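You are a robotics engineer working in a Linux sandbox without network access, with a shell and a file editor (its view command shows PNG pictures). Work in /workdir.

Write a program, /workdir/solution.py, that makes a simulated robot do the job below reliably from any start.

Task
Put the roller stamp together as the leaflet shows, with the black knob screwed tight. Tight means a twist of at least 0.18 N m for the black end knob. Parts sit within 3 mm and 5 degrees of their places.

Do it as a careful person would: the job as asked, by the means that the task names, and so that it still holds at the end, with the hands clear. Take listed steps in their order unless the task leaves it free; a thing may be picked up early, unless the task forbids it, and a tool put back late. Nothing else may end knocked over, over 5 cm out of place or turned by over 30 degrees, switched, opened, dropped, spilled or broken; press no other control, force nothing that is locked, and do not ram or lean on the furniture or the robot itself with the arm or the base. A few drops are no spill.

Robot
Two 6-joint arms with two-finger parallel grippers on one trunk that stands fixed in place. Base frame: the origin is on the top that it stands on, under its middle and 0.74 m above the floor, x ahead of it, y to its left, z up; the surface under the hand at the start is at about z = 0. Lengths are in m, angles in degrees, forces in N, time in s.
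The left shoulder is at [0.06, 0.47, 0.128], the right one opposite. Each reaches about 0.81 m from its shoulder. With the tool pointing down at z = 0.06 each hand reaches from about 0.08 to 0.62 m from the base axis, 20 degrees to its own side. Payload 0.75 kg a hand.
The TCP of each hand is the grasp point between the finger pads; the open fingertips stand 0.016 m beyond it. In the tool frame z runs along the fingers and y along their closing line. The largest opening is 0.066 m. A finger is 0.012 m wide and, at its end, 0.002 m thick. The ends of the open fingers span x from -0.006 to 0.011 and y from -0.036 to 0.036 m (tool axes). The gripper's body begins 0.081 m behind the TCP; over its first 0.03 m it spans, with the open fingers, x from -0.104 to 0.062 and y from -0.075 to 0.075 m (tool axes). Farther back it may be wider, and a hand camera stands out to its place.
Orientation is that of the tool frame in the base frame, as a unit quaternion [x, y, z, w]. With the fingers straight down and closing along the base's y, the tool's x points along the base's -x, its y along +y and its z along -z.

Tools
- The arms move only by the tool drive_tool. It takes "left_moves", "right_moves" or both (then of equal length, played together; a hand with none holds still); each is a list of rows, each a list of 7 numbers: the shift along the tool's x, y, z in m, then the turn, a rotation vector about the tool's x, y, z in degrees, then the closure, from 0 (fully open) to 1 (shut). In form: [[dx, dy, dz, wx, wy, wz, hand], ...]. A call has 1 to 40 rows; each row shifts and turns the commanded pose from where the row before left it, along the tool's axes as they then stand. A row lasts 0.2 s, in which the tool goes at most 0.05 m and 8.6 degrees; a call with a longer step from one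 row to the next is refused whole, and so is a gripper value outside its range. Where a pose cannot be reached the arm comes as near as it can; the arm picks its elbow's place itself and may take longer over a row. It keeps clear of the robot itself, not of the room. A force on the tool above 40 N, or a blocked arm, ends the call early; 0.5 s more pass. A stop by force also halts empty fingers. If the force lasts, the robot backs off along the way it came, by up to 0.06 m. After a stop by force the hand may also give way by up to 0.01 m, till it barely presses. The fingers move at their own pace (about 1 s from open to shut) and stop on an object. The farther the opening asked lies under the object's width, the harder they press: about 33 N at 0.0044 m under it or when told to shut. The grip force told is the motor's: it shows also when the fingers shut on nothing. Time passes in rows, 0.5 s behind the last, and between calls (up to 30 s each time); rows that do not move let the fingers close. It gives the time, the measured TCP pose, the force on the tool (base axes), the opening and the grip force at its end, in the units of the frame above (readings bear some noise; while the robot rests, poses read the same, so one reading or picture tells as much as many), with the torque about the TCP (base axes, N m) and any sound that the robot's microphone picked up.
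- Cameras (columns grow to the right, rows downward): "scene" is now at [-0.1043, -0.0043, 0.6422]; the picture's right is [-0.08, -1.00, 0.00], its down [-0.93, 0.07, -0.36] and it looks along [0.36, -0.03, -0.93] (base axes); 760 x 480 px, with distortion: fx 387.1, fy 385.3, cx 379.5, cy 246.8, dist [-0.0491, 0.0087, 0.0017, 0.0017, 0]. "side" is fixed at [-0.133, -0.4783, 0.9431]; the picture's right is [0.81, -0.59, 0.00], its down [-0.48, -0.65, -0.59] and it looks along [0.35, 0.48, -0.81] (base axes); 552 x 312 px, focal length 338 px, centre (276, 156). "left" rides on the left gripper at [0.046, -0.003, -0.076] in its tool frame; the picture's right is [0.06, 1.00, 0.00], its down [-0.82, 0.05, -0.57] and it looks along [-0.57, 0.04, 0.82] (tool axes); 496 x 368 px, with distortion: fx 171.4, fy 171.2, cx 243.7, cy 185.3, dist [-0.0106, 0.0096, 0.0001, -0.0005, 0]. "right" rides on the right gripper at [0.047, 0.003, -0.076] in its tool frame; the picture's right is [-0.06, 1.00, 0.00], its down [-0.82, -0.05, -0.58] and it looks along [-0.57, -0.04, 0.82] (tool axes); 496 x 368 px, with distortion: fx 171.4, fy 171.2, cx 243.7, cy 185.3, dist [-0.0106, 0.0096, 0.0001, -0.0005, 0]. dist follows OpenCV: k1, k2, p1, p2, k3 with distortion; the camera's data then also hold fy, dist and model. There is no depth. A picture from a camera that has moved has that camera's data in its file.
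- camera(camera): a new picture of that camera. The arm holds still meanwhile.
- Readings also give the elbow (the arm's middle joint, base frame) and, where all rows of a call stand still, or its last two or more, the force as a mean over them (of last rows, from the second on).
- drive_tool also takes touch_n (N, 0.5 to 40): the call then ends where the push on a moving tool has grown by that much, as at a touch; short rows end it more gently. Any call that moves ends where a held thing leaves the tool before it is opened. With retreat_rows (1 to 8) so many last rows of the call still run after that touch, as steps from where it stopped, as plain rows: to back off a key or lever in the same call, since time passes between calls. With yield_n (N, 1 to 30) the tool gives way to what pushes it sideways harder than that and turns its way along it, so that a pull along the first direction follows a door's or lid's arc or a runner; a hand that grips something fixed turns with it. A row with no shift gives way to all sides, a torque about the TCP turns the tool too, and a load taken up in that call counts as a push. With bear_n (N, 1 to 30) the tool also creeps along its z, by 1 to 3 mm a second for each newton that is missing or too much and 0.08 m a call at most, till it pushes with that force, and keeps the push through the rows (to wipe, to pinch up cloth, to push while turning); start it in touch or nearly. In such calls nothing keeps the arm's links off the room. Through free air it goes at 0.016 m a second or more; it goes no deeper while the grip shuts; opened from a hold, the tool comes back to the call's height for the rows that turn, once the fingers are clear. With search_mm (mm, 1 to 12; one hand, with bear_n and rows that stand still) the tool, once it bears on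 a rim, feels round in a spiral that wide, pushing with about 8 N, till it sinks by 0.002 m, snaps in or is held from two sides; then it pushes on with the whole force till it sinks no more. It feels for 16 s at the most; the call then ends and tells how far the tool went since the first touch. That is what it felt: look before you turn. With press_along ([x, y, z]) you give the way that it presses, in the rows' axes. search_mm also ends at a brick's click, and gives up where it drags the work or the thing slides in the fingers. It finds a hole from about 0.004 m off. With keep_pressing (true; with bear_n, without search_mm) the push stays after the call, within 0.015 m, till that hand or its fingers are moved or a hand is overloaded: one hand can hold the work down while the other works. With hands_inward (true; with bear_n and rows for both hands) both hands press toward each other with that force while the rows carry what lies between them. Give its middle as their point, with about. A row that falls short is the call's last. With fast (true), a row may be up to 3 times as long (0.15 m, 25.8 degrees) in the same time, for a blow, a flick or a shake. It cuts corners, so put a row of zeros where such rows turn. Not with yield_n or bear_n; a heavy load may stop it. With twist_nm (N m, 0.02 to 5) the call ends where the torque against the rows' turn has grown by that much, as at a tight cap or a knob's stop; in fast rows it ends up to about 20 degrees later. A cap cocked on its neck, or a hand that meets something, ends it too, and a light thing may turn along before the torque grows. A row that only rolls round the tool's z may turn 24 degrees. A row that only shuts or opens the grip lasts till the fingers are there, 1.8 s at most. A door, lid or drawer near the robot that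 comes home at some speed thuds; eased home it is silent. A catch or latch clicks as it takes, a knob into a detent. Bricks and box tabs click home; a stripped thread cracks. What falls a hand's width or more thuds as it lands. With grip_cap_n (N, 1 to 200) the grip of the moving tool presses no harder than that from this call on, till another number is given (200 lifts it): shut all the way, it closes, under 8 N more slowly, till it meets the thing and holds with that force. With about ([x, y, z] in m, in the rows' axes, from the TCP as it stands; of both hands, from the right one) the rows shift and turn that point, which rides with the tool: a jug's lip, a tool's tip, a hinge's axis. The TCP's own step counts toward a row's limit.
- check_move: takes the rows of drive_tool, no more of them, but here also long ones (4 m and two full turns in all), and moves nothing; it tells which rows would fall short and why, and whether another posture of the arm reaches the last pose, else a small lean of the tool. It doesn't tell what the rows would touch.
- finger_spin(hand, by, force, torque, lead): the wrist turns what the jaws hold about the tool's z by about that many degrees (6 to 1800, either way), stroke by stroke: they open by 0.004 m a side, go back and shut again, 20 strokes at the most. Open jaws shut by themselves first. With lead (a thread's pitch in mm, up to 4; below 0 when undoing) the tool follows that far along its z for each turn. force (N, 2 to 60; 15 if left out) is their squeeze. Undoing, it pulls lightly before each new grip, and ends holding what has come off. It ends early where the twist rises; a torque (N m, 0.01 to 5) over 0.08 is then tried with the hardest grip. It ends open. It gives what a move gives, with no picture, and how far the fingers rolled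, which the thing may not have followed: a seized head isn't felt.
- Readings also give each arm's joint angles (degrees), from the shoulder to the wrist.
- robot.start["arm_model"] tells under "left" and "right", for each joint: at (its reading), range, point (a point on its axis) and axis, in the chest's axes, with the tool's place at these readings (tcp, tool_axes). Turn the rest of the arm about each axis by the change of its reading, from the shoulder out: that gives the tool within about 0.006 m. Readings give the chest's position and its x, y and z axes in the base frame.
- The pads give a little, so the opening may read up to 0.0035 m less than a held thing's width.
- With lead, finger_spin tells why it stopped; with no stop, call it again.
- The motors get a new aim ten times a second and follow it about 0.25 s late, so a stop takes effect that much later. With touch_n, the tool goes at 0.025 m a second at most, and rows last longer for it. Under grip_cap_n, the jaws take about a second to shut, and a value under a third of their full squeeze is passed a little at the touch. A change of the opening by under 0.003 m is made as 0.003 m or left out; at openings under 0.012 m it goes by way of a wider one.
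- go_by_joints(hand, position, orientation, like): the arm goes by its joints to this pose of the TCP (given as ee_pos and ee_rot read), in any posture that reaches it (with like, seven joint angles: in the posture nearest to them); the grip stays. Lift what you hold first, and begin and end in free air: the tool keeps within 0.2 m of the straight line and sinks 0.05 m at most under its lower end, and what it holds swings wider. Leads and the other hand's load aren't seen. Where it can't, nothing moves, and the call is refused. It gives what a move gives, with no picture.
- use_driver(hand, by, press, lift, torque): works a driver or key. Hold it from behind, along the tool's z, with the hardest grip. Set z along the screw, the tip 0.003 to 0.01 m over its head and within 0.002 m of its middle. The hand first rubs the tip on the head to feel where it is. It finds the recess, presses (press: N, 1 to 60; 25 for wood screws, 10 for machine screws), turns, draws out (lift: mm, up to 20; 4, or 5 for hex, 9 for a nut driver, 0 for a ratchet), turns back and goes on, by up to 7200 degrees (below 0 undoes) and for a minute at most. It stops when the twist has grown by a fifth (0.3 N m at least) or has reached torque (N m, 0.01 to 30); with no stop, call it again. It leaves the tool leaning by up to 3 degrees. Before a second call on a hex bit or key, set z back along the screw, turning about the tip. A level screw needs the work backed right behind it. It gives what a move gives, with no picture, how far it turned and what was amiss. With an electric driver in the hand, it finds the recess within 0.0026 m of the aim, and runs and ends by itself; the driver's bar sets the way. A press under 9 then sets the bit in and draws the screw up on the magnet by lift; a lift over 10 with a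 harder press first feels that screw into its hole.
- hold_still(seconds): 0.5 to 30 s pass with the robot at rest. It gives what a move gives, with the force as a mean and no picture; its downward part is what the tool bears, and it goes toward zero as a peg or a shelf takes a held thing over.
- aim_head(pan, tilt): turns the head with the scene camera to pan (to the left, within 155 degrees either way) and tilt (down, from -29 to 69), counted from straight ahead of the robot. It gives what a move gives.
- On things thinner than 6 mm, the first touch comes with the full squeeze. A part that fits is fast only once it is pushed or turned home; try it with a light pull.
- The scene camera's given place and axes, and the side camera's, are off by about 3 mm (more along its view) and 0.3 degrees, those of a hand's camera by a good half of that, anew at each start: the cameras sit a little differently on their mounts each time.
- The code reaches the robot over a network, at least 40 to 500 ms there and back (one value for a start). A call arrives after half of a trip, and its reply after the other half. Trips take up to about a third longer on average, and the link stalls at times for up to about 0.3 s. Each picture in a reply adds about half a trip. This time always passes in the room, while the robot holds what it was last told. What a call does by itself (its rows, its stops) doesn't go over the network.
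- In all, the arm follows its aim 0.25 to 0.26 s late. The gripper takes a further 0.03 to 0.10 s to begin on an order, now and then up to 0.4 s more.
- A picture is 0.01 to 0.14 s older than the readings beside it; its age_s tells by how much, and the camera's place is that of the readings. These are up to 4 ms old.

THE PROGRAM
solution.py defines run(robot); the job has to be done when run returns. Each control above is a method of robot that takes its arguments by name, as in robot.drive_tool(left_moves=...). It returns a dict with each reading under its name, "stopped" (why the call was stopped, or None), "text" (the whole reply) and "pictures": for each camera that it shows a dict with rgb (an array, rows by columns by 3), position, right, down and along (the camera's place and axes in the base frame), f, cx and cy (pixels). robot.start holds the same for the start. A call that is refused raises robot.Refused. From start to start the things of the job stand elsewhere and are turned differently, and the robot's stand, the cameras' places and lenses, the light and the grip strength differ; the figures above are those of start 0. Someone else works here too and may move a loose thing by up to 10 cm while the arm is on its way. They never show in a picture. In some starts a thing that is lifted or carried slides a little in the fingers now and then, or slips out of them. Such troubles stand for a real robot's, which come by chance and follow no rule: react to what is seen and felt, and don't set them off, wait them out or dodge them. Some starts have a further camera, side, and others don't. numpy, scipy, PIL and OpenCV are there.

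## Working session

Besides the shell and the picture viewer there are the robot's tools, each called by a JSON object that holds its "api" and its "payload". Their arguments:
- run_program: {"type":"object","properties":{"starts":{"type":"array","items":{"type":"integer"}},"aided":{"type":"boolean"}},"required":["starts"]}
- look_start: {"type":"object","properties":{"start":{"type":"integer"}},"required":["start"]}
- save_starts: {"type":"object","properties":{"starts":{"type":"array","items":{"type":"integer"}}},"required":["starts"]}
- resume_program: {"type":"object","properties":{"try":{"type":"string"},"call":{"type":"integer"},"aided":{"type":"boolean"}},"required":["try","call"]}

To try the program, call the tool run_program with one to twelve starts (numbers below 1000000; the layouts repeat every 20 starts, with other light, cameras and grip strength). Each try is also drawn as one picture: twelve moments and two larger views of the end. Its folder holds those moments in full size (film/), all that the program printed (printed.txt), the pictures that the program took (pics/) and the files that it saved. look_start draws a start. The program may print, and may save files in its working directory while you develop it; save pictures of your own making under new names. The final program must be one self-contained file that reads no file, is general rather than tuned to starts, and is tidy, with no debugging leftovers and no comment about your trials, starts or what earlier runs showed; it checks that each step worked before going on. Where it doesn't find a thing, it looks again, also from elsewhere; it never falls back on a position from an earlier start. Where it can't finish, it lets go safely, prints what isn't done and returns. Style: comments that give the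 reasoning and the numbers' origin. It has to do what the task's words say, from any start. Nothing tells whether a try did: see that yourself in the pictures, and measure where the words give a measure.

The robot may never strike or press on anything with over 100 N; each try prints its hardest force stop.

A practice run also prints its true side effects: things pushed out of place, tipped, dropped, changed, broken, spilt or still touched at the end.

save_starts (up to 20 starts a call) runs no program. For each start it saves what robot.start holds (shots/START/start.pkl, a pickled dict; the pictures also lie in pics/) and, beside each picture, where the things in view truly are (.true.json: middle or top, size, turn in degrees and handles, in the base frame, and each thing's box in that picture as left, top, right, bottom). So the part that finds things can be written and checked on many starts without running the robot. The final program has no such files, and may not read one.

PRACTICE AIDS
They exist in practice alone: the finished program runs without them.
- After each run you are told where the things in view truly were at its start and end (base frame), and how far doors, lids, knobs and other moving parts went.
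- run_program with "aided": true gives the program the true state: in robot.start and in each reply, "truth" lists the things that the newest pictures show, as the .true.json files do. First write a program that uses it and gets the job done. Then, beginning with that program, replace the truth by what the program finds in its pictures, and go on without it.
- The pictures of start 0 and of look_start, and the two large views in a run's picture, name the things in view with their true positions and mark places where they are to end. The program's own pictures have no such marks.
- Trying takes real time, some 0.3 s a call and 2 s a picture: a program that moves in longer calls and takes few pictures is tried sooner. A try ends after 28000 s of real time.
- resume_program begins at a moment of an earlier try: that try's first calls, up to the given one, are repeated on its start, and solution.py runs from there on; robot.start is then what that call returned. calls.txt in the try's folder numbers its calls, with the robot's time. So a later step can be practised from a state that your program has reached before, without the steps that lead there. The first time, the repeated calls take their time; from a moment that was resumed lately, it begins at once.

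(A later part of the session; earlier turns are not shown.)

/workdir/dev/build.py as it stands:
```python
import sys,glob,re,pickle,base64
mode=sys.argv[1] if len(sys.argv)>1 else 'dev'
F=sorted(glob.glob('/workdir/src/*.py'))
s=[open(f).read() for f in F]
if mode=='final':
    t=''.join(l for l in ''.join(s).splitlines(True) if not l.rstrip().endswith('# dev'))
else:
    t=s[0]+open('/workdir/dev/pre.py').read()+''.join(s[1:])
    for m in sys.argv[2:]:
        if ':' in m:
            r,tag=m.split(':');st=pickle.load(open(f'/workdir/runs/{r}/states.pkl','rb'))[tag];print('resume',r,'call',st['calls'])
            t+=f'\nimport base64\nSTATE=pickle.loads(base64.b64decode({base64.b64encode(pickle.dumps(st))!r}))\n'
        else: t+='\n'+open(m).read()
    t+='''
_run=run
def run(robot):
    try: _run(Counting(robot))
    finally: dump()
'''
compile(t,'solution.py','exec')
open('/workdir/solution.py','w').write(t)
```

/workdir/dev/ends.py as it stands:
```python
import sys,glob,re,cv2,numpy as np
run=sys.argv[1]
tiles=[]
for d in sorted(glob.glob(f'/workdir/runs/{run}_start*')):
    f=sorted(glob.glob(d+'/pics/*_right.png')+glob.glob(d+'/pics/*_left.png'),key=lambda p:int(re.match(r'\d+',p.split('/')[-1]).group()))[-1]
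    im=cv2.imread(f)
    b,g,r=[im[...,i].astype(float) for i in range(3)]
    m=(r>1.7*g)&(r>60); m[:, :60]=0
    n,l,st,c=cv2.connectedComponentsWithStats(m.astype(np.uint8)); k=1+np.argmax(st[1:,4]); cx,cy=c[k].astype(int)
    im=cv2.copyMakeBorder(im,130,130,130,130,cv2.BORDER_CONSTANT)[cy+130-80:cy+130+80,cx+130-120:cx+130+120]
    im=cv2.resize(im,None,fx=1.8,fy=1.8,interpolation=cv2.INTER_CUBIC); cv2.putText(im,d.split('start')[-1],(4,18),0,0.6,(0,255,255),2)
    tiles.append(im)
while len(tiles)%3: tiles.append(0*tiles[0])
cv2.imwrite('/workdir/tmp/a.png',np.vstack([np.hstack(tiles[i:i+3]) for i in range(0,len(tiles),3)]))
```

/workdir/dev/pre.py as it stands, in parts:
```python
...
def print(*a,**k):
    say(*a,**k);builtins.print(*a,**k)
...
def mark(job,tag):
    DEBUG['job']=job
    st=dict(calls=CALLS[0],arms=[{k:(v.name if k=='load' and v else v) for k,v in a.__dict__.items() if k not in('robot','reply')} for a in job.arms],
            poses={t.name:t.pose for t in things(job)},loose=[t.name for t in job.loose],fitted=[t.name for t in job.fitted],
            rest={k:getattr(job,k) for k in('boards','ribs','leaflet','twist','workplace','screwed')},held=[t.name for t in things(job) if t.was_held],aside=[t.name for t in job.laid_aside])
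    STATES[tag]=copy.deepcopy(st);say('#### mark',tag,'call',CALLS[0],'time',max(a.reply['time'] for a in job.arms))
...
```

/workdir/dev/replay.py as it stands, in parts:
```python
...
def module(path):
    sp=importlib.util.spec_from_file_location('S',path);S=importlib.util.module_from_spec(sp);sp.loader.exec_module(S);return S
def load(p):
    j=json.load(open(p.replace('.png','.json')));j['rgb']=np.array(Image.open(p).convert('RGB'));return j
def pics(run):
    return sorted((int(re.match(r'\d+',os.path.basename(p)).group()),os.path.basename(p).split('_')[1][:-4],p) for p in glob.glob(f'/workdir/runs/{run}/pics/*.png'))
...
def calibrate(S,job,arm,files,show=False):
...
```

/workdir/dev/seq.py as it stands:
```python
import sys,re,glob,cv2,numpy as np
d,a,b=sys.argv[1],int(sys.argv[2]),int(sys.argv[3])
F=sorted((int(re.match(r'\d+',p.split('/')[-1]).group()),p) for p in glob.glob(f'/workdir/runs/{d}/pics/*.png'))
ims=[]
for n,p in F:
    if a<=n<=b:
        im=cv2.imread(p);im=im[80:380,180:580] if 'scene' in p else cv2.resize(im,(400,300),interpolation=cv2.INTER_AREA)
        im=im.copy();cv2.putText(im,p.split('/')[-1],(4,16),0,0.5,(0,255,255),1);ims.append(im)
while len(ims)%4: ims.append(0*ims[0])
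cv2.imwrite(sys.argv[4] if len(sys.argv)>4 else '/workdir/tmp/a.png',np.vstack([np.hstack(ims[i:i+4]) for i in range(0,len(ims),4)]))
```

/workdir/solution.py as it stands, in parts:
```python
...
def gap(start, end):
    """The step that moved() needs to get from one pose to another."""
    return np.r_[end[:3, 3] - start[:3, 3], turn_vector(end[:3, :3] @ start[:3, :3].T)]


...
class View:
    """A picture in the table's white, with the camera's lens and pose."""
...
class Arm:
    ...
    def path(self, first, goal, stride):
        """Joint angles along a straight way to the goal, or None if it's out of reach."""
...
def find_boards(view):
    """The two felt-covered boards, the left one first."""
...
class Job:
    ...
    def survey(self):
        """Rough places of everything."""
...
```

{"api": "run_program", "payload": {"starts": [21012,21113,21214,21315,21416,21517,21618,21719,21800,21901]}}

```text
start 21012: the program ran to its end; ended at 898 s after 605 calls; force stops 0; side effects: none; picture: runs/058_start21012/film.png
truly, at the start (base frame, m): roller stamp body middle [0.137, -0.062, 0.036], turned -148.0 degrees; teal dot wheel middle [0.177, 0.174, 0.015], turned 130.0 degrees; white spacer middle [0.173, -0.288, 0.013], turned 61.0 degrees; yellow star wheel middle [0.26, 0.334, 0.015], turned -97.0 degrees; white spacer middle [0.203, -0.194, 0.013], turned -78.0 degrees; pink heart wheel middle [0.127, 0.3, 0.015], turned 129.0 degrees; side plate middle [0.246, -0.177, 0.012], turned -116.0 degrees; black end knob middle [0.154, -0.208, 0.017], turned -54.0 degrees; wheel board middle [0.219, 0.268, 0.005], turned -79.0 degrees; spacer board middle [0.238, -0.225, 0.009], turned -88.0 degrees
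truly, at the end (base frame, m): roller stamp body middle [0.218, 0.019, 0.036], turned -100.0 degrees; teal dot wheel middle [0.211, -0.028, 0.01], turned 79.0 degrees; white spacer middle [0.211, -0.028, 0.02], turned 108.0 degrees; yellow star wheel middle [0.21, -0.028, 0.03], turned -27.0 degrees; white spacer middle [0.21, -0.029, 0.04], turned -16.0 degrees; pink heart wheel middle [0.21, -0.028, 0.05], turned 123.0 degrees; side plate middle [0.215, 0.0, 0.059], turned -100.0 degrees; black end knob middle [0.21, -0.028, 0.07], turned -62.0 degrees; wheel board middle [0.219, 0.268, 0.005], turned -79.0 degrees; spacer board middle [0.239, -0.224, 0.009], turned -88.0 degrees
Mishap: the side plate doesn't sit in the fingers.
Done: the stamp is together, and the knob took 0.26 N m.

start 21113: the program ran to its end; ended at 858 s after 627 calls; force stops 0; side effects: none; picture: runs/058_start21113/film.png
truly, at the start (base frame, m): roller stamp body middle [0.205, -0.043, 0.036], turned 87.0 degrees; teal dot wheel middle [0.299, 0.145, 0.015], turned 29.0 degrees; white spacer middle [0.173, -0.286, 0.013], turned 33.0 degrees; yellow star wheel middle [0.347, 0.262, 0.013], turned 2.0 degrees; white spacer middle [0.301, -0.362, 0.013], turned 128.0 degrees; pink heart wheel middle [0.194, 0.147, 0.015], turned 66.0 degrees; side plate middle [0.29, -0.24, 0.019], turned -25.0 degrees; black end knob middle [0.247, -0.337, 0.017], turned 96.0 degrees; wheel board middle [0.237, 0.197, 0.005], turned -100.0 degrees; spacer board middle [0.251, -0.281, 0.009], turned -84.0 degrees; roller stamp leaflet middle [0.472, -0.158, 0.133], turned -91.0 degrees
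truly, at the end (base frame, m): roller stamp body middle [0.222, 0.014, 0.036], turned -95.0 degrees; teal dot wheel middle [0.218, -0.034, 0.01], turned -176.0 degrees; white spacer middle [0.217, -0.034, 0.02], turned 173.0 degrees; yellow star wheel middle [0.217, -0.033, 0.03], turned 82.0 degrees; white spacer middle [0.217, -0.034, 0.04], turned -148.0 degrees; pink heart wheel middle [0.218, -0.033, 0.05], turned -111.0 degrees; side plate middle [0.22, -0.005, 0.059], turned 85.0 degrees; black end knob middle [0.218, -0.034, 0.07], turned -85.0 degrees; spacer board middle [0.257, -0.285, 0.009], turned -84.0 degrees; roller stamp leaflet middle [0.472, -0.158, 0.133], turned -91.0 degrees; wheel board middle [0.237, 0.197, 0.005], turned -100.0 degrees
Done: the stamp is together, and the knob took 0.29 N m.

start 21214: the program ran to its end; ended at 1067 s after 692 calls; force stops 0; side effects: none; picture: runs/058_start21214/film.png
truly, at the start (base frame, m): roller stamp body middle [0.173, 0.008, 0.036], turned -71.0 degrees; teal dot wheel middle [0.168, 0.155, 0.015], turned 126.0 degrees; white spacer middle [0.097, -0.307, 0.013], turned 97.0 degrees; yellow star wheel middle [0.112, 0.268, 0.015], turned 64.0 degrees; white spacer middle [0.178, -0.152, 0.011], turned -141.0 degrees; pink heart wheel middle [0.07, 0.188, 0.015], turned -3.0 degrees; side plate middle [0.268, -0.261, 0.01], turned 170.0 degrees; black end knob middle [0.18, -0.254, 0.017], turned -177.0 degrees; spacer board middle [0.169, -0.246, 0.009], turned -92.0 degrees; wheel board middle [0.153, 0.197, 0.005], turned -80.0 degrees
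truly, at the end (base frame, m): roller stamp body middle [0.211, 0.007, 0.036], turned -100.0 degrees; teal dot wheel middle [0.202, -0.04, 0.01], turned -124.0 degrees; white spacer middle [0.202, -0.039, 0.02], turned -104.0 degrees; yellow star wheel middle [0.202, -0.04, 0.03], turned 160.0 degrees; white spacer middle [0.202, -0.04, 0.04], turned 56.0 degrees; pink heart wheel middle [0.202, -0.04, 0.05], turned 174.0 degrees; side plate middle [0.207, -0.011, 0.059], turned 80.0 degrees; black end knob middle [0.202, -0.04, 0.07], turned 164.0 degrees; spacer board middle [0.173, -0.243, 0.009], turned -92.0 degrees; wheel board middle [0.153, 0.197, 0.005], turned -80.0 degrees
Mishap: the left hand was stopped: stopped in row 13 (left hand): the held thing left the tool; the commanded pose is now the measured one.
Done: the stamp is together, and the knob took 0.26 N m.

start 21315: the program ran to its end; ended at 1065 s after 718 calls; force stops 0; side effects: none; picture: runs/058_start21315/film.png
truly, at the start (base frame, m): roller stamp body middle [0.236, 0.054, 0.036], turned 51.0 degrees; teal dot wheel middle [0.282, 0.215, 0.015], turned 77.0 degrees; white spacer middle [0.132, -0.156, 0.013], turned -121.0 degrees; yellow star wheel middle [0.183, 0.381, 0.015], turned -79.0 degrees; white spacer middle [0.195, -0.203, 0.013], turned -140.0 degrees; pink heart wheel middle [0.136, 0.284, 0.015], turned -21.0 degrees; side plate middle [0.313, -0.175, 0.016], turned -12.0 degrees; black end knob middle [0.203, -0.11, 0.017], turned 64.0 degrees; spacer board middle [0.231, -0.15, 0.009], turned -60.0 degrees; roller stamp leaflet middle [0.472, -0.087, 0.133], turned -90.0 degrees; wheel board middle [0.222, 0.308, 0.005], turned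 -96.0 degrees
truly, at the end (base frame, m): roller stamp body middle [0.189, 0.038, 0.036], turned -106.0 degrees; teal dot wheel middle [0.176, -0.008, 0.01], turned 169.0 degrees; white spacer middle [0.176, -0.009, 0.04], turned -63.0 degrees; yellow star wheel middle [0.176, -0.008, 0.03], turned -109.0 degrees; white spacer middle [0.176, -0.009, 0.02], turned -131.0 degrees; pink heart wheel middle [0.176, -0.009, 0.05], turned -31.0 degrees; side plate middle [0.184, 0.018, 0.059], turned -105.0 degrees; black end knob middle [0.176, -0.009, 0.07], turned 178.0 degrees; wheel board middle [0.226, 0.308, 0.005], turned -95.0 degrees; roller stamp leaflet middle [0.472, -0.087, 0.133], turned -90.0 degrees; spacer board middle [0.23, -0.117, 0.009], turned -59.0 degrees
Mishap: the left hand was stopped: it fell short.
Mishap: the right hand was stopped: stopped in row 6 (right hand): the held thing left the tool; the commanded pose is now the measured one.
Mishap: the fingers missed the side plate.
Mishap: the fingers missed the side plate.
Mishap: the fingers missed the side plate.
Mishap: the fingers missed the side plate.
Done: the stamp is together, and the knob took 0.30 N m.

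start 21416: the program ran to its end; ended at 901 s after 645 calls; force stops 0; side effects: none; picture: runs/058_start21416/film.png
truly, at the start (base frame, m): roller stamp body middle [0.27, 0.058, 0.036], turned 51.0 degrees; teal dot wheel middle [0.183, 0.258, 0.015], turned -18.0 degrees; white spacer middle [0.235, -0.181, 0.013], turned -163.0 degrees; yellow star wheel middle [0.271, 0.327, 0.015], turned 145.0 degrees; white spacer middle [0.164, -0.263, 0.012], turned -27.0 degrees; pink heart wheel middle [0.196, 0.342, 0.015], turned 82.0 degrees; side plate middle [0.337, -0.194, 0.014], turned -144.0 degrees; black end knob middle [0.272, -0.093, 0.012], turned -25.0 degrees; roller stamp leaflet middle [0.53, 0.022, 0.133], turned -91.0 degrees; spacer board middle [0.238, -0.192, 0.009], turned -112.0 degrees; wheel board middle [0.268, 0.317, 0.005], turned -94.0 degrees; thumb nut middle [0.415, -0.065, 0.697], turned 90.0 degrees
truly, at the end (base frame, m): roller stamp body middle [0.219, 0.029, 0.036], turned -97.0 degrees; teal dot wheel middle [0.213, -0.019, 0.01], turned 35.0 degrees; yellow star wheel middle [0.213, -0.018, 0.03], turned -167.0 degrees; pink heart wheel middle [0.213, -0.019, 0.05], turned 13.0 degrees; side plate middle [0.217, 0.01, 0.059], turned -98.0 degrees; black end knob middle [0.213, -0.019, 0.07], turned -36.0 degrees; wheel board middle [0.268, 0.317, 0.005], turned -94.0 degrees; spacer board middle [0.236, -0.193, 0.009], turned -113.0 degrees
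Done: the stamp is together, and the knob took 0.29 N m.

start 21517: the program ran to its end; ended at 1318 s after 768 calls; force stops 0; side effects: none; picture: runs/058_start21517/film.png
truly, at the start (base frame, m): roller stamp body middle [0.177, -0.089, 0.036], turned -141.0 degrees; teal dot wheel middle [0.235, 0.106, 0.015], turned -105.0 degrees; white spacer middle [0.212, -0.235, 0.013], turned -91.0 degrees; yellow star wheel middle [0.129, 0.089, 0.012], turned -101.0 degrees; white spacer middle [0.222, -0.296, 0.013], turned -12.0 degrees; pink heart wheel middle [0.13, 0.203, 0.015], turned -141.0 degrees; side plate middle [0.22, -0.224, 0.02], turned -68.0 degrees; black end knob middle [0.285, -0.346, 0.017], turned -111.0 degrees; spacer board middle [0.223, -0.285, 0.009], turned -91.0 degrees; bearing board middle [0.45, 0.36, 0.689], turned -90.0 degrees; brass bearing block middle [0.375, 0.28, 0.696], turned -93.0 degrees; red bearing block middle [0.45, 0.28, 0.698], turned -87.0 degrees
truly, at the end (base frame, m): roller stamp body middle [0.223, -0.009, 0.036], turned -96.0 degrees; teal dot wheel middle [0.218, -0.057, 0.01], turned 92.0 degrees; yellow star wheel middle [0.219, -0.056, 0.03], turned 105.0 degrees; white spacer middle [0.219, -0.056, 0.02], turned -167.0 degrees; pink heart wheel middle [0.218, -0.056, 0.05], turned 41.0 degrees; side plate middle [0.221, -0.029, 0.059], turned -95.0 degrees; black end knob middle [0.218, -0.056, 0.07], turned -140.0 degrees; spacer board middle [0.223, -0.285, 0.009], turned -91.0 degrees; wheel board middle [0.205, 0.19, 0.005], turned -90.0 degrees
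Looking for something in the way: the second spacer isn't to be found.
Done: the stamp is together, and the knob took 0.30 N m.

start 21618: the program ran to its end; ended at 965 s after 755 calls; force stops 0; side effects: none; picture: runs/058_start21618/film.png
truly, at the start (base frame, m): roller stamp body middle [0.246, -0.038, 0.036], turned -99.0 degrees; teal dot wheel middle [0.239, 0.334, 0.015], turned 41.0 degrees; white spacer middle [0.212, -0.248, 0.013], turned -176.0 degrees; yellow star wheel middle [0.372, 0.316, 0.012], turned 45.0 degrees; white spacer middle [0.364, -0.326, 0.004], turned 7.0 degrees; pink heart wheel middle [0.33, 0.213, 0.015], turned -130.0 degrees; side plate middle [0.284, -0.194, 0.01], turned 49.0 degrees; black end knob middle [0.201, -0.299, 0.017], turned -102.0 degrees; spacer board middle [0.237, -0.286, 0.009], turned -100.0 degrees; wheel board middle [0.261, 0.26, 0.005], turned -99.0 degrees
truly, at the end (base frame, m): roller stamp body middle [0.217, 0.015, 0.036], turned -97.0 degrees; teal dot wheel middle [0.211, -0.033, 0.01], turned 120.0 degrees; white spacer middle [0.211, -0.033, 0.02], turned -158.0 degrees; yellow star wheel middle [0.211, -0.033, 0.03], turned 119.0 degrees; white spacer middle [0.211, -0.033, 0.04], turned 128.0 degrees; pink heart wheel middle [0.211, -0.033, 0.05], turned 51.0 degrees; side plate middle [0.214, -0.005, 0.059], turned -97.0 degrees; black end knob middle [0.211, -0.033, 0.07], turned 69.0 degrees; spacer board middle [0.239, -0.287, 0.009], turned -100.0 degrees; wheel board middle [0.261, 0.26, 0.005], turned -99.0 degrees
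Mishap: the right hand was stopped: stopped in row 27 (right hand): the held thing left the tool; the commanded pose is now the measured one.
Done: the stamp is together, and the knob took 0.30 N m.

start 21719: the program ran to its end; ended at 927 s after 690 calls; force stops 0; side effects: none; picture: runs/058_start21719/film.png
truly, at the start (base frame, m): roller stamp body middle [0.17, 0.05, 0.036], turned 167.0 degrees; teal dot wheel middle [0.243, 0.225, 0.015], turned 85.0 degrees; white spacer middle [0.314, -0.258, 0.01], turned 168.0 degrees; yellow star wheel middle [0.232, 0.333, 0.015], turned 43.0 degrees; white spacer middle [0.135, -0.192, 0.013], turned -60.0 degrees; pink heart wheel middle [0.147, 0.299, 0.015], turned 121.0 degrees; side plate middle [0.257, -0.106, 0.015], turned -63.0 degrees; black end knob middle [0.121, -0.283, 0.011], turned -149.0 degrees; roller stamp leaflet middle [0.467, 0.038, 0.133], turned -87.0 degrees; spacer board middle [0.204, -0.183, 0.009], turned -79.0 degrees; wheel board middle [0.205, 0.248, 0.005], turned -87.0 degrees
truly, at the end (base frame, m): roller stamp body middle [0.219, 0.026, 0.036], turned -99.0 degrees; teal dot wheel middle [0.212, -0.022, 0.01], turned 144.0 degrees; white spacer middle [0.211, -0.022, 0.04], turned 103.0 degrees; yellow star wheel middle [0.212, -0.022, 0.03], turned 114.0 degrees; white spacer middle [0.212, -0.022, 0.02], turned -13.0 degrees; pink heart wheel middle [0.211, -0.022, 0.05], turned -36.0 degrees; side plate middle [0.216, 0.007, 0.059], turned 82.0 degrees; black end knob middle [0.211, -0.022, 0.07], turned 114.0 degrees; wheel board middle [0.206, 0.247, 0.005], turned -87.0 degrees; spacer board middle [0.203, -0.182, 0.009], turned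 -80.0 degrees
Done: the stamp is together, and the knob took 0.30 N m.

start 21800: the program ran to its end; ended at 941 s after 594 calls; force stops 0; side effects: none; picture: runs/058_start21800/film.png
truly, at the start (base frame, m): roller stamp body middle [0.267, 0.052, 0.036], turned -32.0 degrees; teal dot wheel middle [0.351, 0.267, 0.015], turned -30.0 degrees; white spacer middle [0.171, -0.209, 0.013], turned -77.0 degrees; yellow star wheel middle [0.267, 0.265, 0.015], turned 95.0 degrees; white spacer middle [0.185, -0.273, 0.013], turned -63.0 degrees; pink heart wheel middle [0.177, 0.303, 0.014], turned -147.0 degrees; side plate middle [0.297, -0.158, 0.019], turned 108.0 degrees; black end knob middle [0.294, -0.268, 0.017], turned -13.0 degrees; roller stamp leaflet middle [0.485, -0.017, 0.133], turned -88.0 degrees; spacer board middle [0.242, -0.193, 0.009], turned -82.0 degrees; wheel board middle [0.268, 0.234, 0.005], turned -94.0 degrees
truly, at the end (base frame, m): roller stamp body middle [0.215, 0.025, 0.036], turned -99.0 degrees; teal dot wheel middle [0.207, -0.023, 0.01], turned -29.0 degrees; white spacer middle [0.207, -0.022, 0.02], turned -85.0 degrees; yellow star wheel middle [0.207, -0.022, 0.03], turned -172.0 degrees; white spacer middle [0.207, -0.022, 0.04], turned 1.0 degrees; pink heart wheel middle [0.207, -0.022, 0.05], turned 151.0 degrees; side plate middle [0.212, 0.006, 0.059], turned -100.0 degrees; black end knob middle [0.207, -0.022, 0.07], turned -114.0 degrees; wheel board middle [0.269, 0.24, 0.005], turned -94.0 degrees; spacer board middle [0.242, -0.193, 0.009], turned -82.0 degrees
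Done: the stamp is together, and the knob took 0.28 N m.

start 21901: the program ran to its end; ended at 926 s after 603 calls; force stops 0; side effects: none; picture: runs/058_start21901/film.png
truly, at the start (base frame, m): roller stamp body middle [0.187, 0.054, 0.036], turned -142.0 degrees; teal dot wheel middle [0.203, 0.326, 0.014], turned -66.0 degrees; white spacer middle [0.274, -0.16, 0.01], turned 66.0 degrees; yellow star wheel middle [0.337, 0.296, 0.015], turned 105.0 degrees; white spacer middle [0.297, -0.254, 0.013], turned -113.0 degrees; pink heart wheel middle [0.217, 0.189, 0.015], turned -140.0 degrees; side plate middle [0.201, -0.217, 0.012], turned 59.0 degrees; black end knob middle [0.181, -0.332, 0.017], turned -66.0 degrees; spacer board middle [0.254, -0.256, 0.009], turned -94.0 degrees; wheel board middle [0.262, 0.225, 0.005], turned -95.0 degrees; roller stamp leaflet middle [0.519, -0.103, 0.133], turned -90.0 degrees
truly, at the end (base frame, m): roller stamp body middle [0.218, 0.021, 0.036], turned -100.0 degrees; teal dot wheel middle [0.211, -0.026, 0.01], turned -87.0 degrees; white spacer middle [0.21, -0.026, 0.04], turned -100.0 degrees; yellow star wheel middle [0.21, -0.026, 0.03], turned -41.0 degrees; white spacer middle [0.21, -0.026, 0.02], turned -90.0 degrees; pink heart wheel middle [0.21, -0.026, 0.05], turned 18.0 degrees; side plate middle [0.216, 0.002, 0.059], turned -99.0 degrees; black end knob middle [0.21, -0.026, 0.07], turned -180.0 degrees; spacer board middle [0.254, -0.256, 0.009], turned -94.0 degrees; wheel board middle [0.262, 0.225, 0.005], turned -95.0 degrees; roller stamp leaflet middle [0.519, -0.103, 0.133], turned -90.0 degrees
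Mishap: the right hand was stopped: stopped in row 23 (right hand): the held thing left the tool; the commanded pose is now the measured one.
Done: the stamp is together, and the knob took 0.27 N m.
```

```bash
cd /workdir; python dev/ends.py 058; cp tmp/a.png tmp/b.png; ls runs/058_start21315/pics | grep png | awk -F_ '$1>380 && $1<620' | tr '\n' ' '; echo; ls runs/058_start21315/pics | grep scene.png | tr '\n' ' '
```

```text
387_right.png 390_right.png 393_right.png 397_right.png 407_scene.png 410_right.png 412_right.png 415_right.png 417_right.png 419_right.png 430_scene.png 433_right.png 435_right.png 439_right.png 442_right.png 444_right.png 454_scene.png 457_right.png 459_right.png 463_right.png 465_right.png 467_right.png 478_scene.png 481_right.png 483_right.png 488_right.png 490_right.png 492_right.png 504_scene.png 507_right.png 509_right.png 513_right.png 515_right.png 519_right.png 525_right.png 529_right.png 533_right.png 536_right.png 538_right.png 541_right.png 544_right.png 548_right.png 550_right.png 553_right.png 556_right.png 561_right.png 564_right.png 571_right.png 576_right.png 583_right.png 586_right.png 590_right.png 593_right.png 597_left.png 600_left.png 604_left.png 613_right.png 615_right.png 
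000_scene.png 004_scene.png 060_scene.png 214_scene.png 407_scene.png 430_scene.png 454_scene.png 478_scene.png 504_scene.png 
```

View /workdir/tmp/b.png

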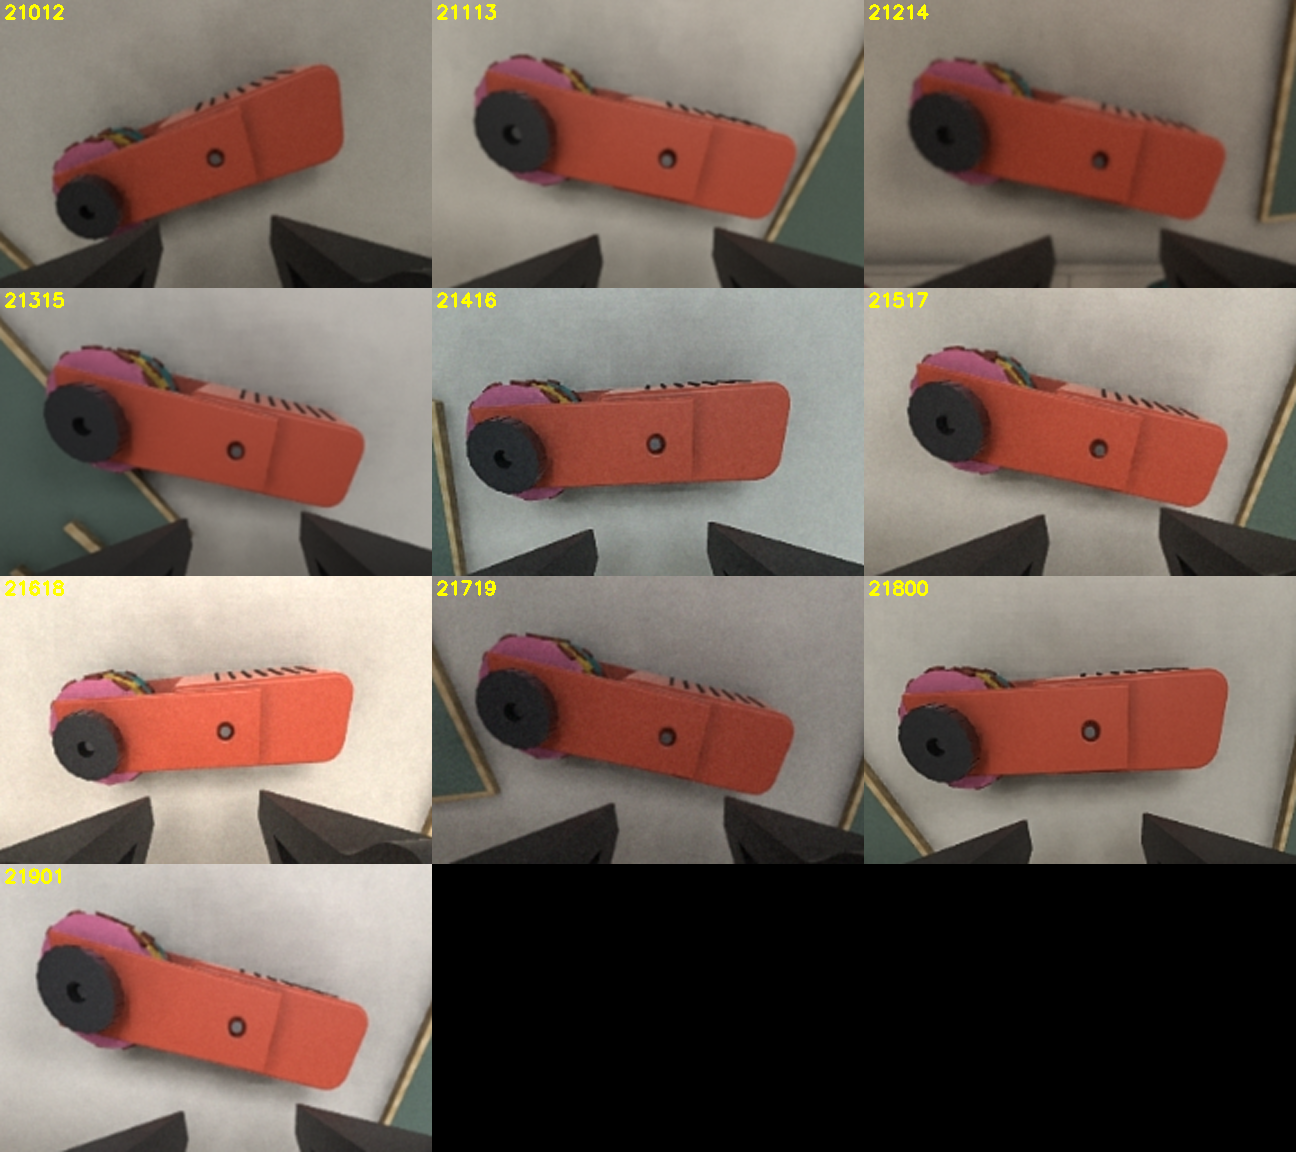

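```bash
cd /workdir && python dev/seq.py 058_start21315 385 467 tmp/a.png; python dev/seq.py 058_start21315 478 530 tmp/b.png
```

```text
(no output)
```

View /workdir/tmp/a.png

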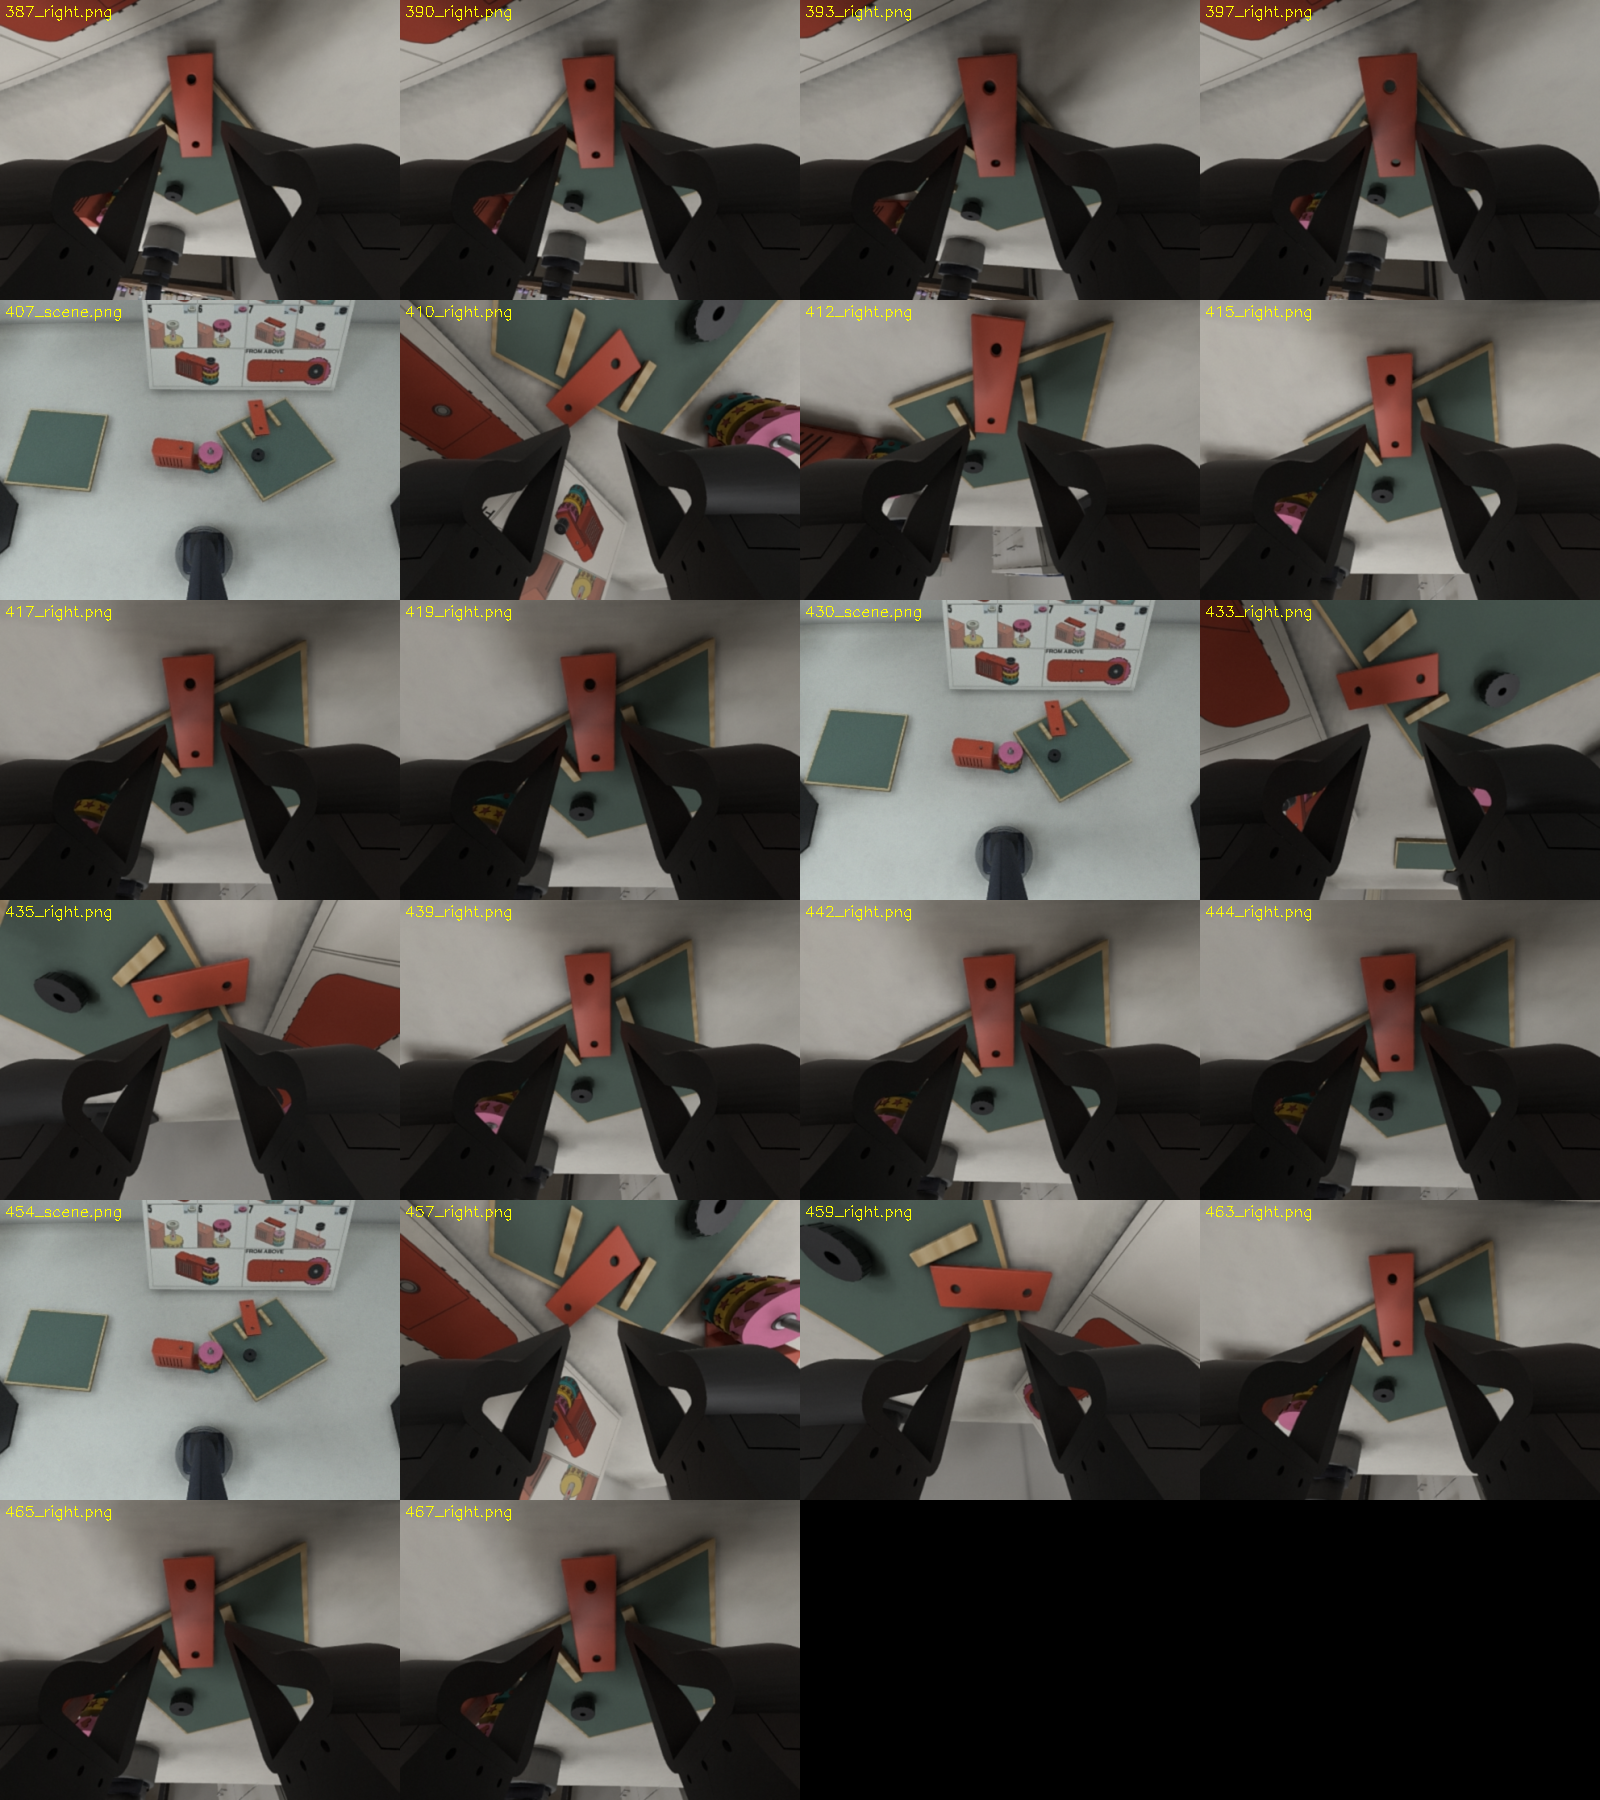

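View /workdir/tmp/b.png

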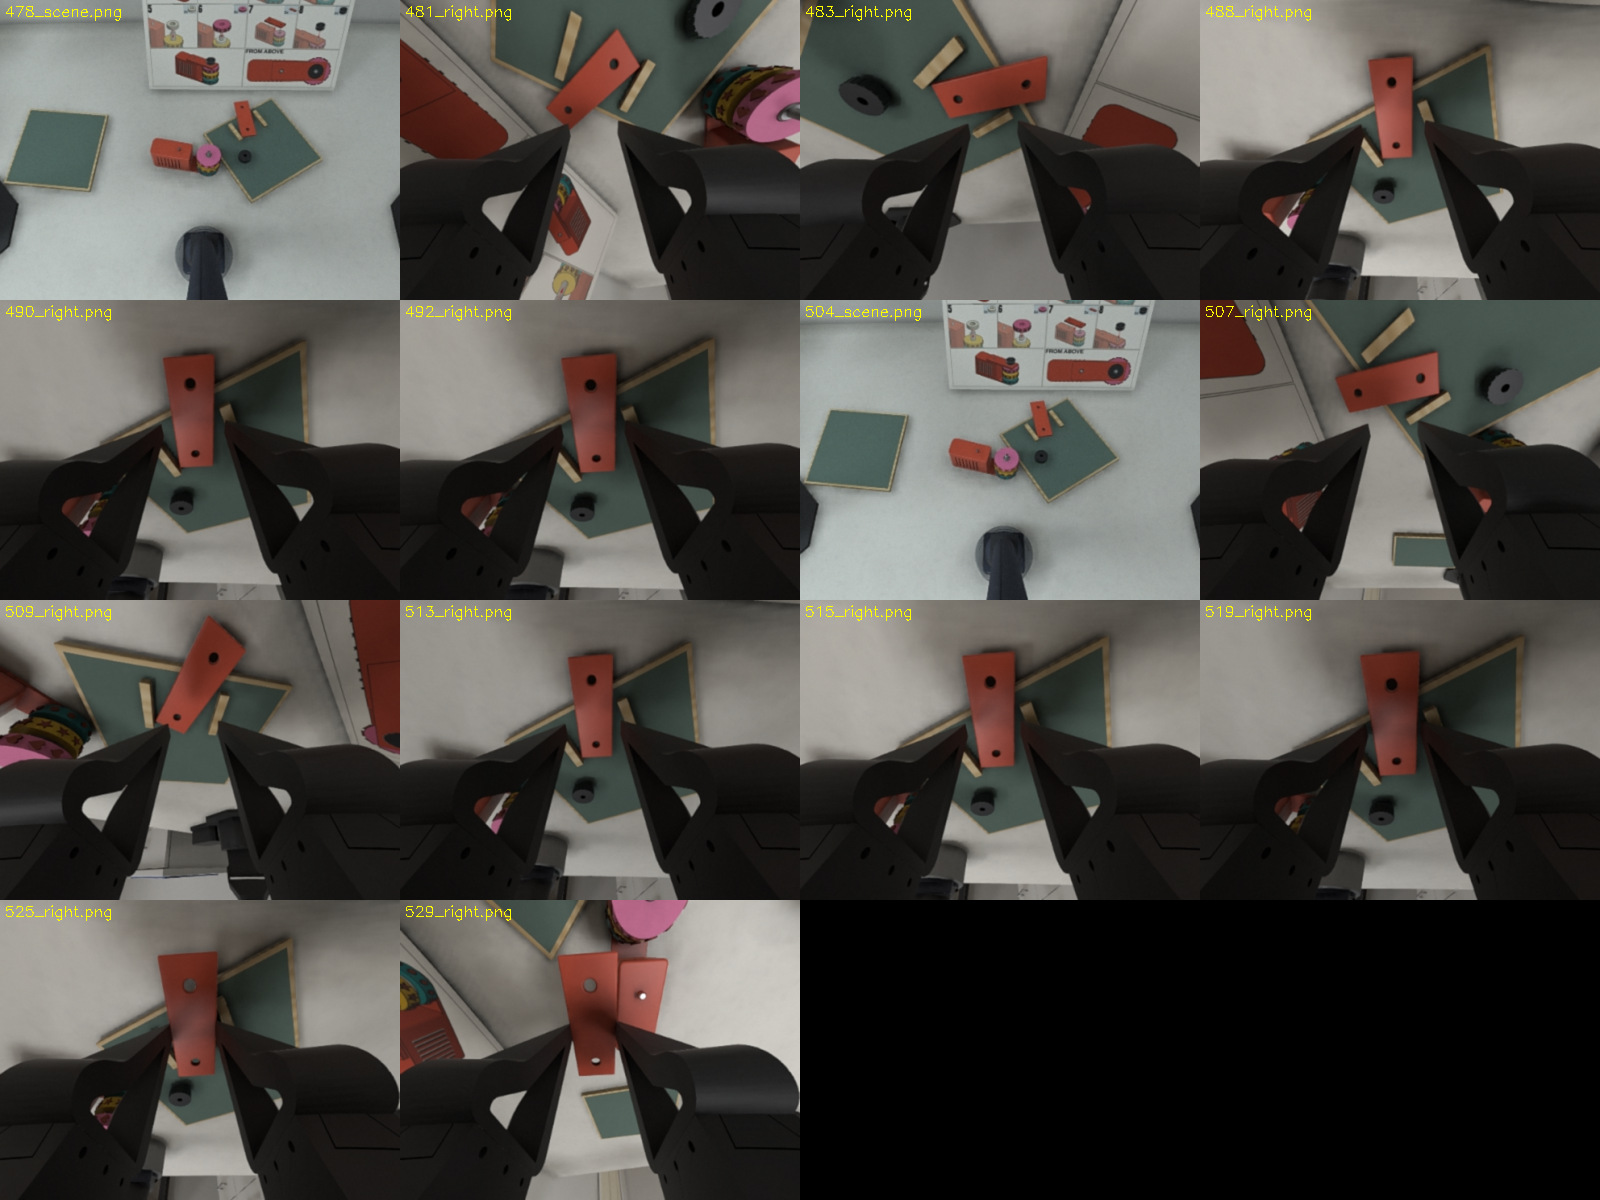

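```bash
cd /workdir && cat > tmp/bm.py <<'EOF'
import sys;sys.path.insert(0,'dev')
from replay import *
S=module('/workdir/tmp/final_057.py');np.set_printoptions(precision=1,suppress=True,linewidth=200)
run=sys.argv[1]
B0=None
for n,c,p in pics(run):
    if c=='scene' and n>0:
        B=S.find_boards(S.View(load(p)))
        B0=B0 or B
        print(n,[(S.gap(a,b)/np.repeat([S.MM,S.DEG],3))[[0,1,5]] for a,b in zip(B0,B)])
EOF
python tmp/bm.py 058_start21315; cat > dev/r12.py <<'EOF'
def run(robot):
    job=Job(robot);job.survey()
    for arm in job.arms: job.calibrate(arm)
    mark(job,'calibrated')
EOF
cp solution.py tmp/keep.py; python dev/build.py dev dev/r12.py; sed -n 1,3p runs/058_start21315/calls.txt; sed -n '360,385p' runs/058_start21315/calls.txt | tr '\n' ';'
```

```text
4 [array([0., 0., 0.]), array([0., 0., 0.])]
60 [array([ 0., -0., -0.]), array([-0., -0.,  0.])]
214 [array([0., 0., 0.]), array([-0.2,  0.3, -0.1])]
407 [array([ 4.2, -0. ,  0.5]), array([-0.3,  0.3, -0.1])]
430 [array([ 4.2, -0. ,  0.5]), array([-1.7,  7.7,  0.1])]
454 [array([ 4.2, -0. ,  0.5]), array([ 0. , 17.3,  1.3])]
478 [array([ 4.2, -0. ,  0.5]), array([-2. , 27.7,  2. ])]
504 [array([ 4.2, -0. ,  0.5]), array([-2. , 35.4,  2.5])]
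1 1.0 s drive_tool
2 3.1 s drive_tool
3 4.4 s aim_head
360 496.5 s drive_tool;361 498.8 s drive_tool;362 499.8 s drive_tool;363 501.4 s drive_tool;364 502.6 s drive_tool;365 503.7 s drive_tool;366 510.8 s drive_tool;367 511.9 s aim_head;368 512.0 s camera;369 516.2 s drive_tool;370 517.3 s drive_tool;371 517.4 s camera;372 523.5 s drive_tool;373 523.7 s camera;374 525.4 s drive_tool;375 526.7 s drive_tool;376 526.8 s camera;377 527.9 s drive_tool;378 528.0 s camera;379 529.2 s drive_tool;380 529.3 s camera;381 530.3 s drive_tool;382 531.7 s drive_tool;383 532.7 s drive_tool;384 534.4 s drive_tool;385 535.6 s drive_tool;
```

```bash
cd /workdir && cp tmp/keep.py solution.py; cat dev/calstat.py; ls shots | head -50 | tr '\n' ' '
```

```text
"""python dev/calstat.py FILE: replays all calibrations with that program; boards against the truth."""
import os;os.environ['OMP_NUM_THREADS']=os.environ['OPENBLAS_NUM_THREADS']='1'
import sys,time;sys.path.insert(0,'/workdir/dev')
from replay import *
from multiprocessing import Pool
np.set_printoptions(suppress=True,linewidth=200,precision=1,sign=' ')
S=module(sys.argv[1])
def truth(n):
    T={}
    for f in glob.glob(f'/workdir/shots/{n}/pics/*.true.json'):
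        for t in json.load(open(f))['things']: T[t['name']]=t
    return T
def one(run):
    n=run.split('start')[1];start=pickle.load(open(f'/workdir/shots/{n}/start.pkl','rb'));T=truth(n)
    job,P,L,R=setup(S,run,start)
    B=[np.array(T[k]['centre'][:2]) if k in T else np.full(2,np.nan) for k in('wheel board','spacer board')]
    B=sorted(B,key=lambda b:-np.nan_to_num(b[1])) if not np.isnan(B).any() else B
    out={'run':run,'scene':np.array([b[:2,3]-t for b,t in zip(job.boards,B)])/S.MM}
    t=T['roller stamp body'];body=S.upright([*t['centre'][:2],0],t['yaw']*S.DEG)@S.shift([0.0475,0,0])
    for arm,F in((job.left,L),(job.right,R)):
        t0=time.time()
        if hasattr(job,'show_boards'):
            s=[];
            for p in F: m=job.show_boards(arm,view_of(S,arm,p),s)
        else: s,m,log=calibrate(S,job,arm,F)
        e=[]
        for p in F[-3:]:
            v=view_of(S,arm,p)
            f=max((S.Fit([v],job.body,body,[10*S.MM,10*S.MM,S.MM,.2*S.DEG,.2*S.DEG,2*S.DEG],(12,8,5,3,2,1.5),S.shift([x,y,0])@body) for x in(-.012,0,.012) for y in(-.012,0,.012)),key=lambda f:f.score)
            if f.score>0.35 and f.count>40: e.append(S.apply(f.pose,[-.07,0,0])[:2]-S.apply(body,[-.07,0,0])[:2])
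        out[arm.side]=dict(b=np.array([b[:2,3]-t for b,t in zip(arm.boards,B)])/S.MM,miss=m/S.DEG,n=len(s),other=sum(x[1]!=job.arms.index(arm) for x in s),body=np.mean(e,0)/S.MM if e else np.full(2,np.nan),off=arm.offset/S.DEG,t=time.time()-t0)
    return out
if __name__=='__main__':
    runs=[r for r in sorted(os.listdir('/workdir/runs')) if r[:3] in('036','037','038','039','046') and r not in('038_start4021','039_start5178')]
    with Pool(2) as p: O=p.map(one,runs,1)
    pickle.dump(O,open(sys.argv[1][:-3]+'_cal.pkl','wb'))
    if len(sys.argv)>2:
      for o in O:
        l,r=o['left'],o['right']
        print(o['run'][:3],o['run'][9:].rjust(4),'sc',o['scene'].ravel(),'L',l['b'].ravel(),l['n'],l['other'],'%.2f'%l['miss'],'R',r['b'].ravel(),r['n'],r['other'],'%.2f'%r['miss'],'body L',l['body'],'R',r['body'])
    def st(name,v):
        v=np.array(v);v=v[~np.isnan(v).any(1)];d=np.linalg.norm(v,axis=1);print(name,len(v),'mean',v.mean(0),'rms %.1f'%np.sqrt((d**2).mean()),'worst',np.sort(d)[::-1][:6])
    st('scene',[b for o in O for b in o['scene']])
    st('L own',[o['left']['b'][0] for o in O]);st('L other',[o['left']['b'][1] for o in O]);st('R own',[o['right']['b'][1] for o in O]);st('R other',[o['right']['b'][0] for o in O])
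    st('body L',[o['left']['body'] for o in O]);st('body R',[o['right']['body'] for o in O]);st('body L-R',[o['left']['body']-o['right']['body'] for o in O])
    m=[o[s]['miss'] for o in O for s in('left','right')];print('miss mean %.3f max %.3f'%(np.mean(m),max(m)),'sightings',np.mean([o[s]['n'] for o in O for s in('left','right')]),'time',np.mean([o['left']['t'] for o in O]))
    st('body L-scene',[o['left']['body']-np.nanmean(o['scene'],0) for o in O]);st('body R-scene',[o['right']['body']-np.nanmean(o['scene'],0) for o in O])
0 1 10 11 12 13 14 15 16 17 18 19 2 210 211 212 213 214 215 216 217 218 219 3 300 301 302 303 304 305 306 307 308 309 4 4000 4021 4042 4063 4084 4105 4126 4147 4168 4189 5 5010 5031 5052 5073 
```

{"api": "save_starts", "payload": {"starts": [21315]}}

```text
shots/21315: start.pkl, pics/000_scene.true.json, pics/000_right.true.json, pics/000_left.true.json, pics/000_side.true.json
```

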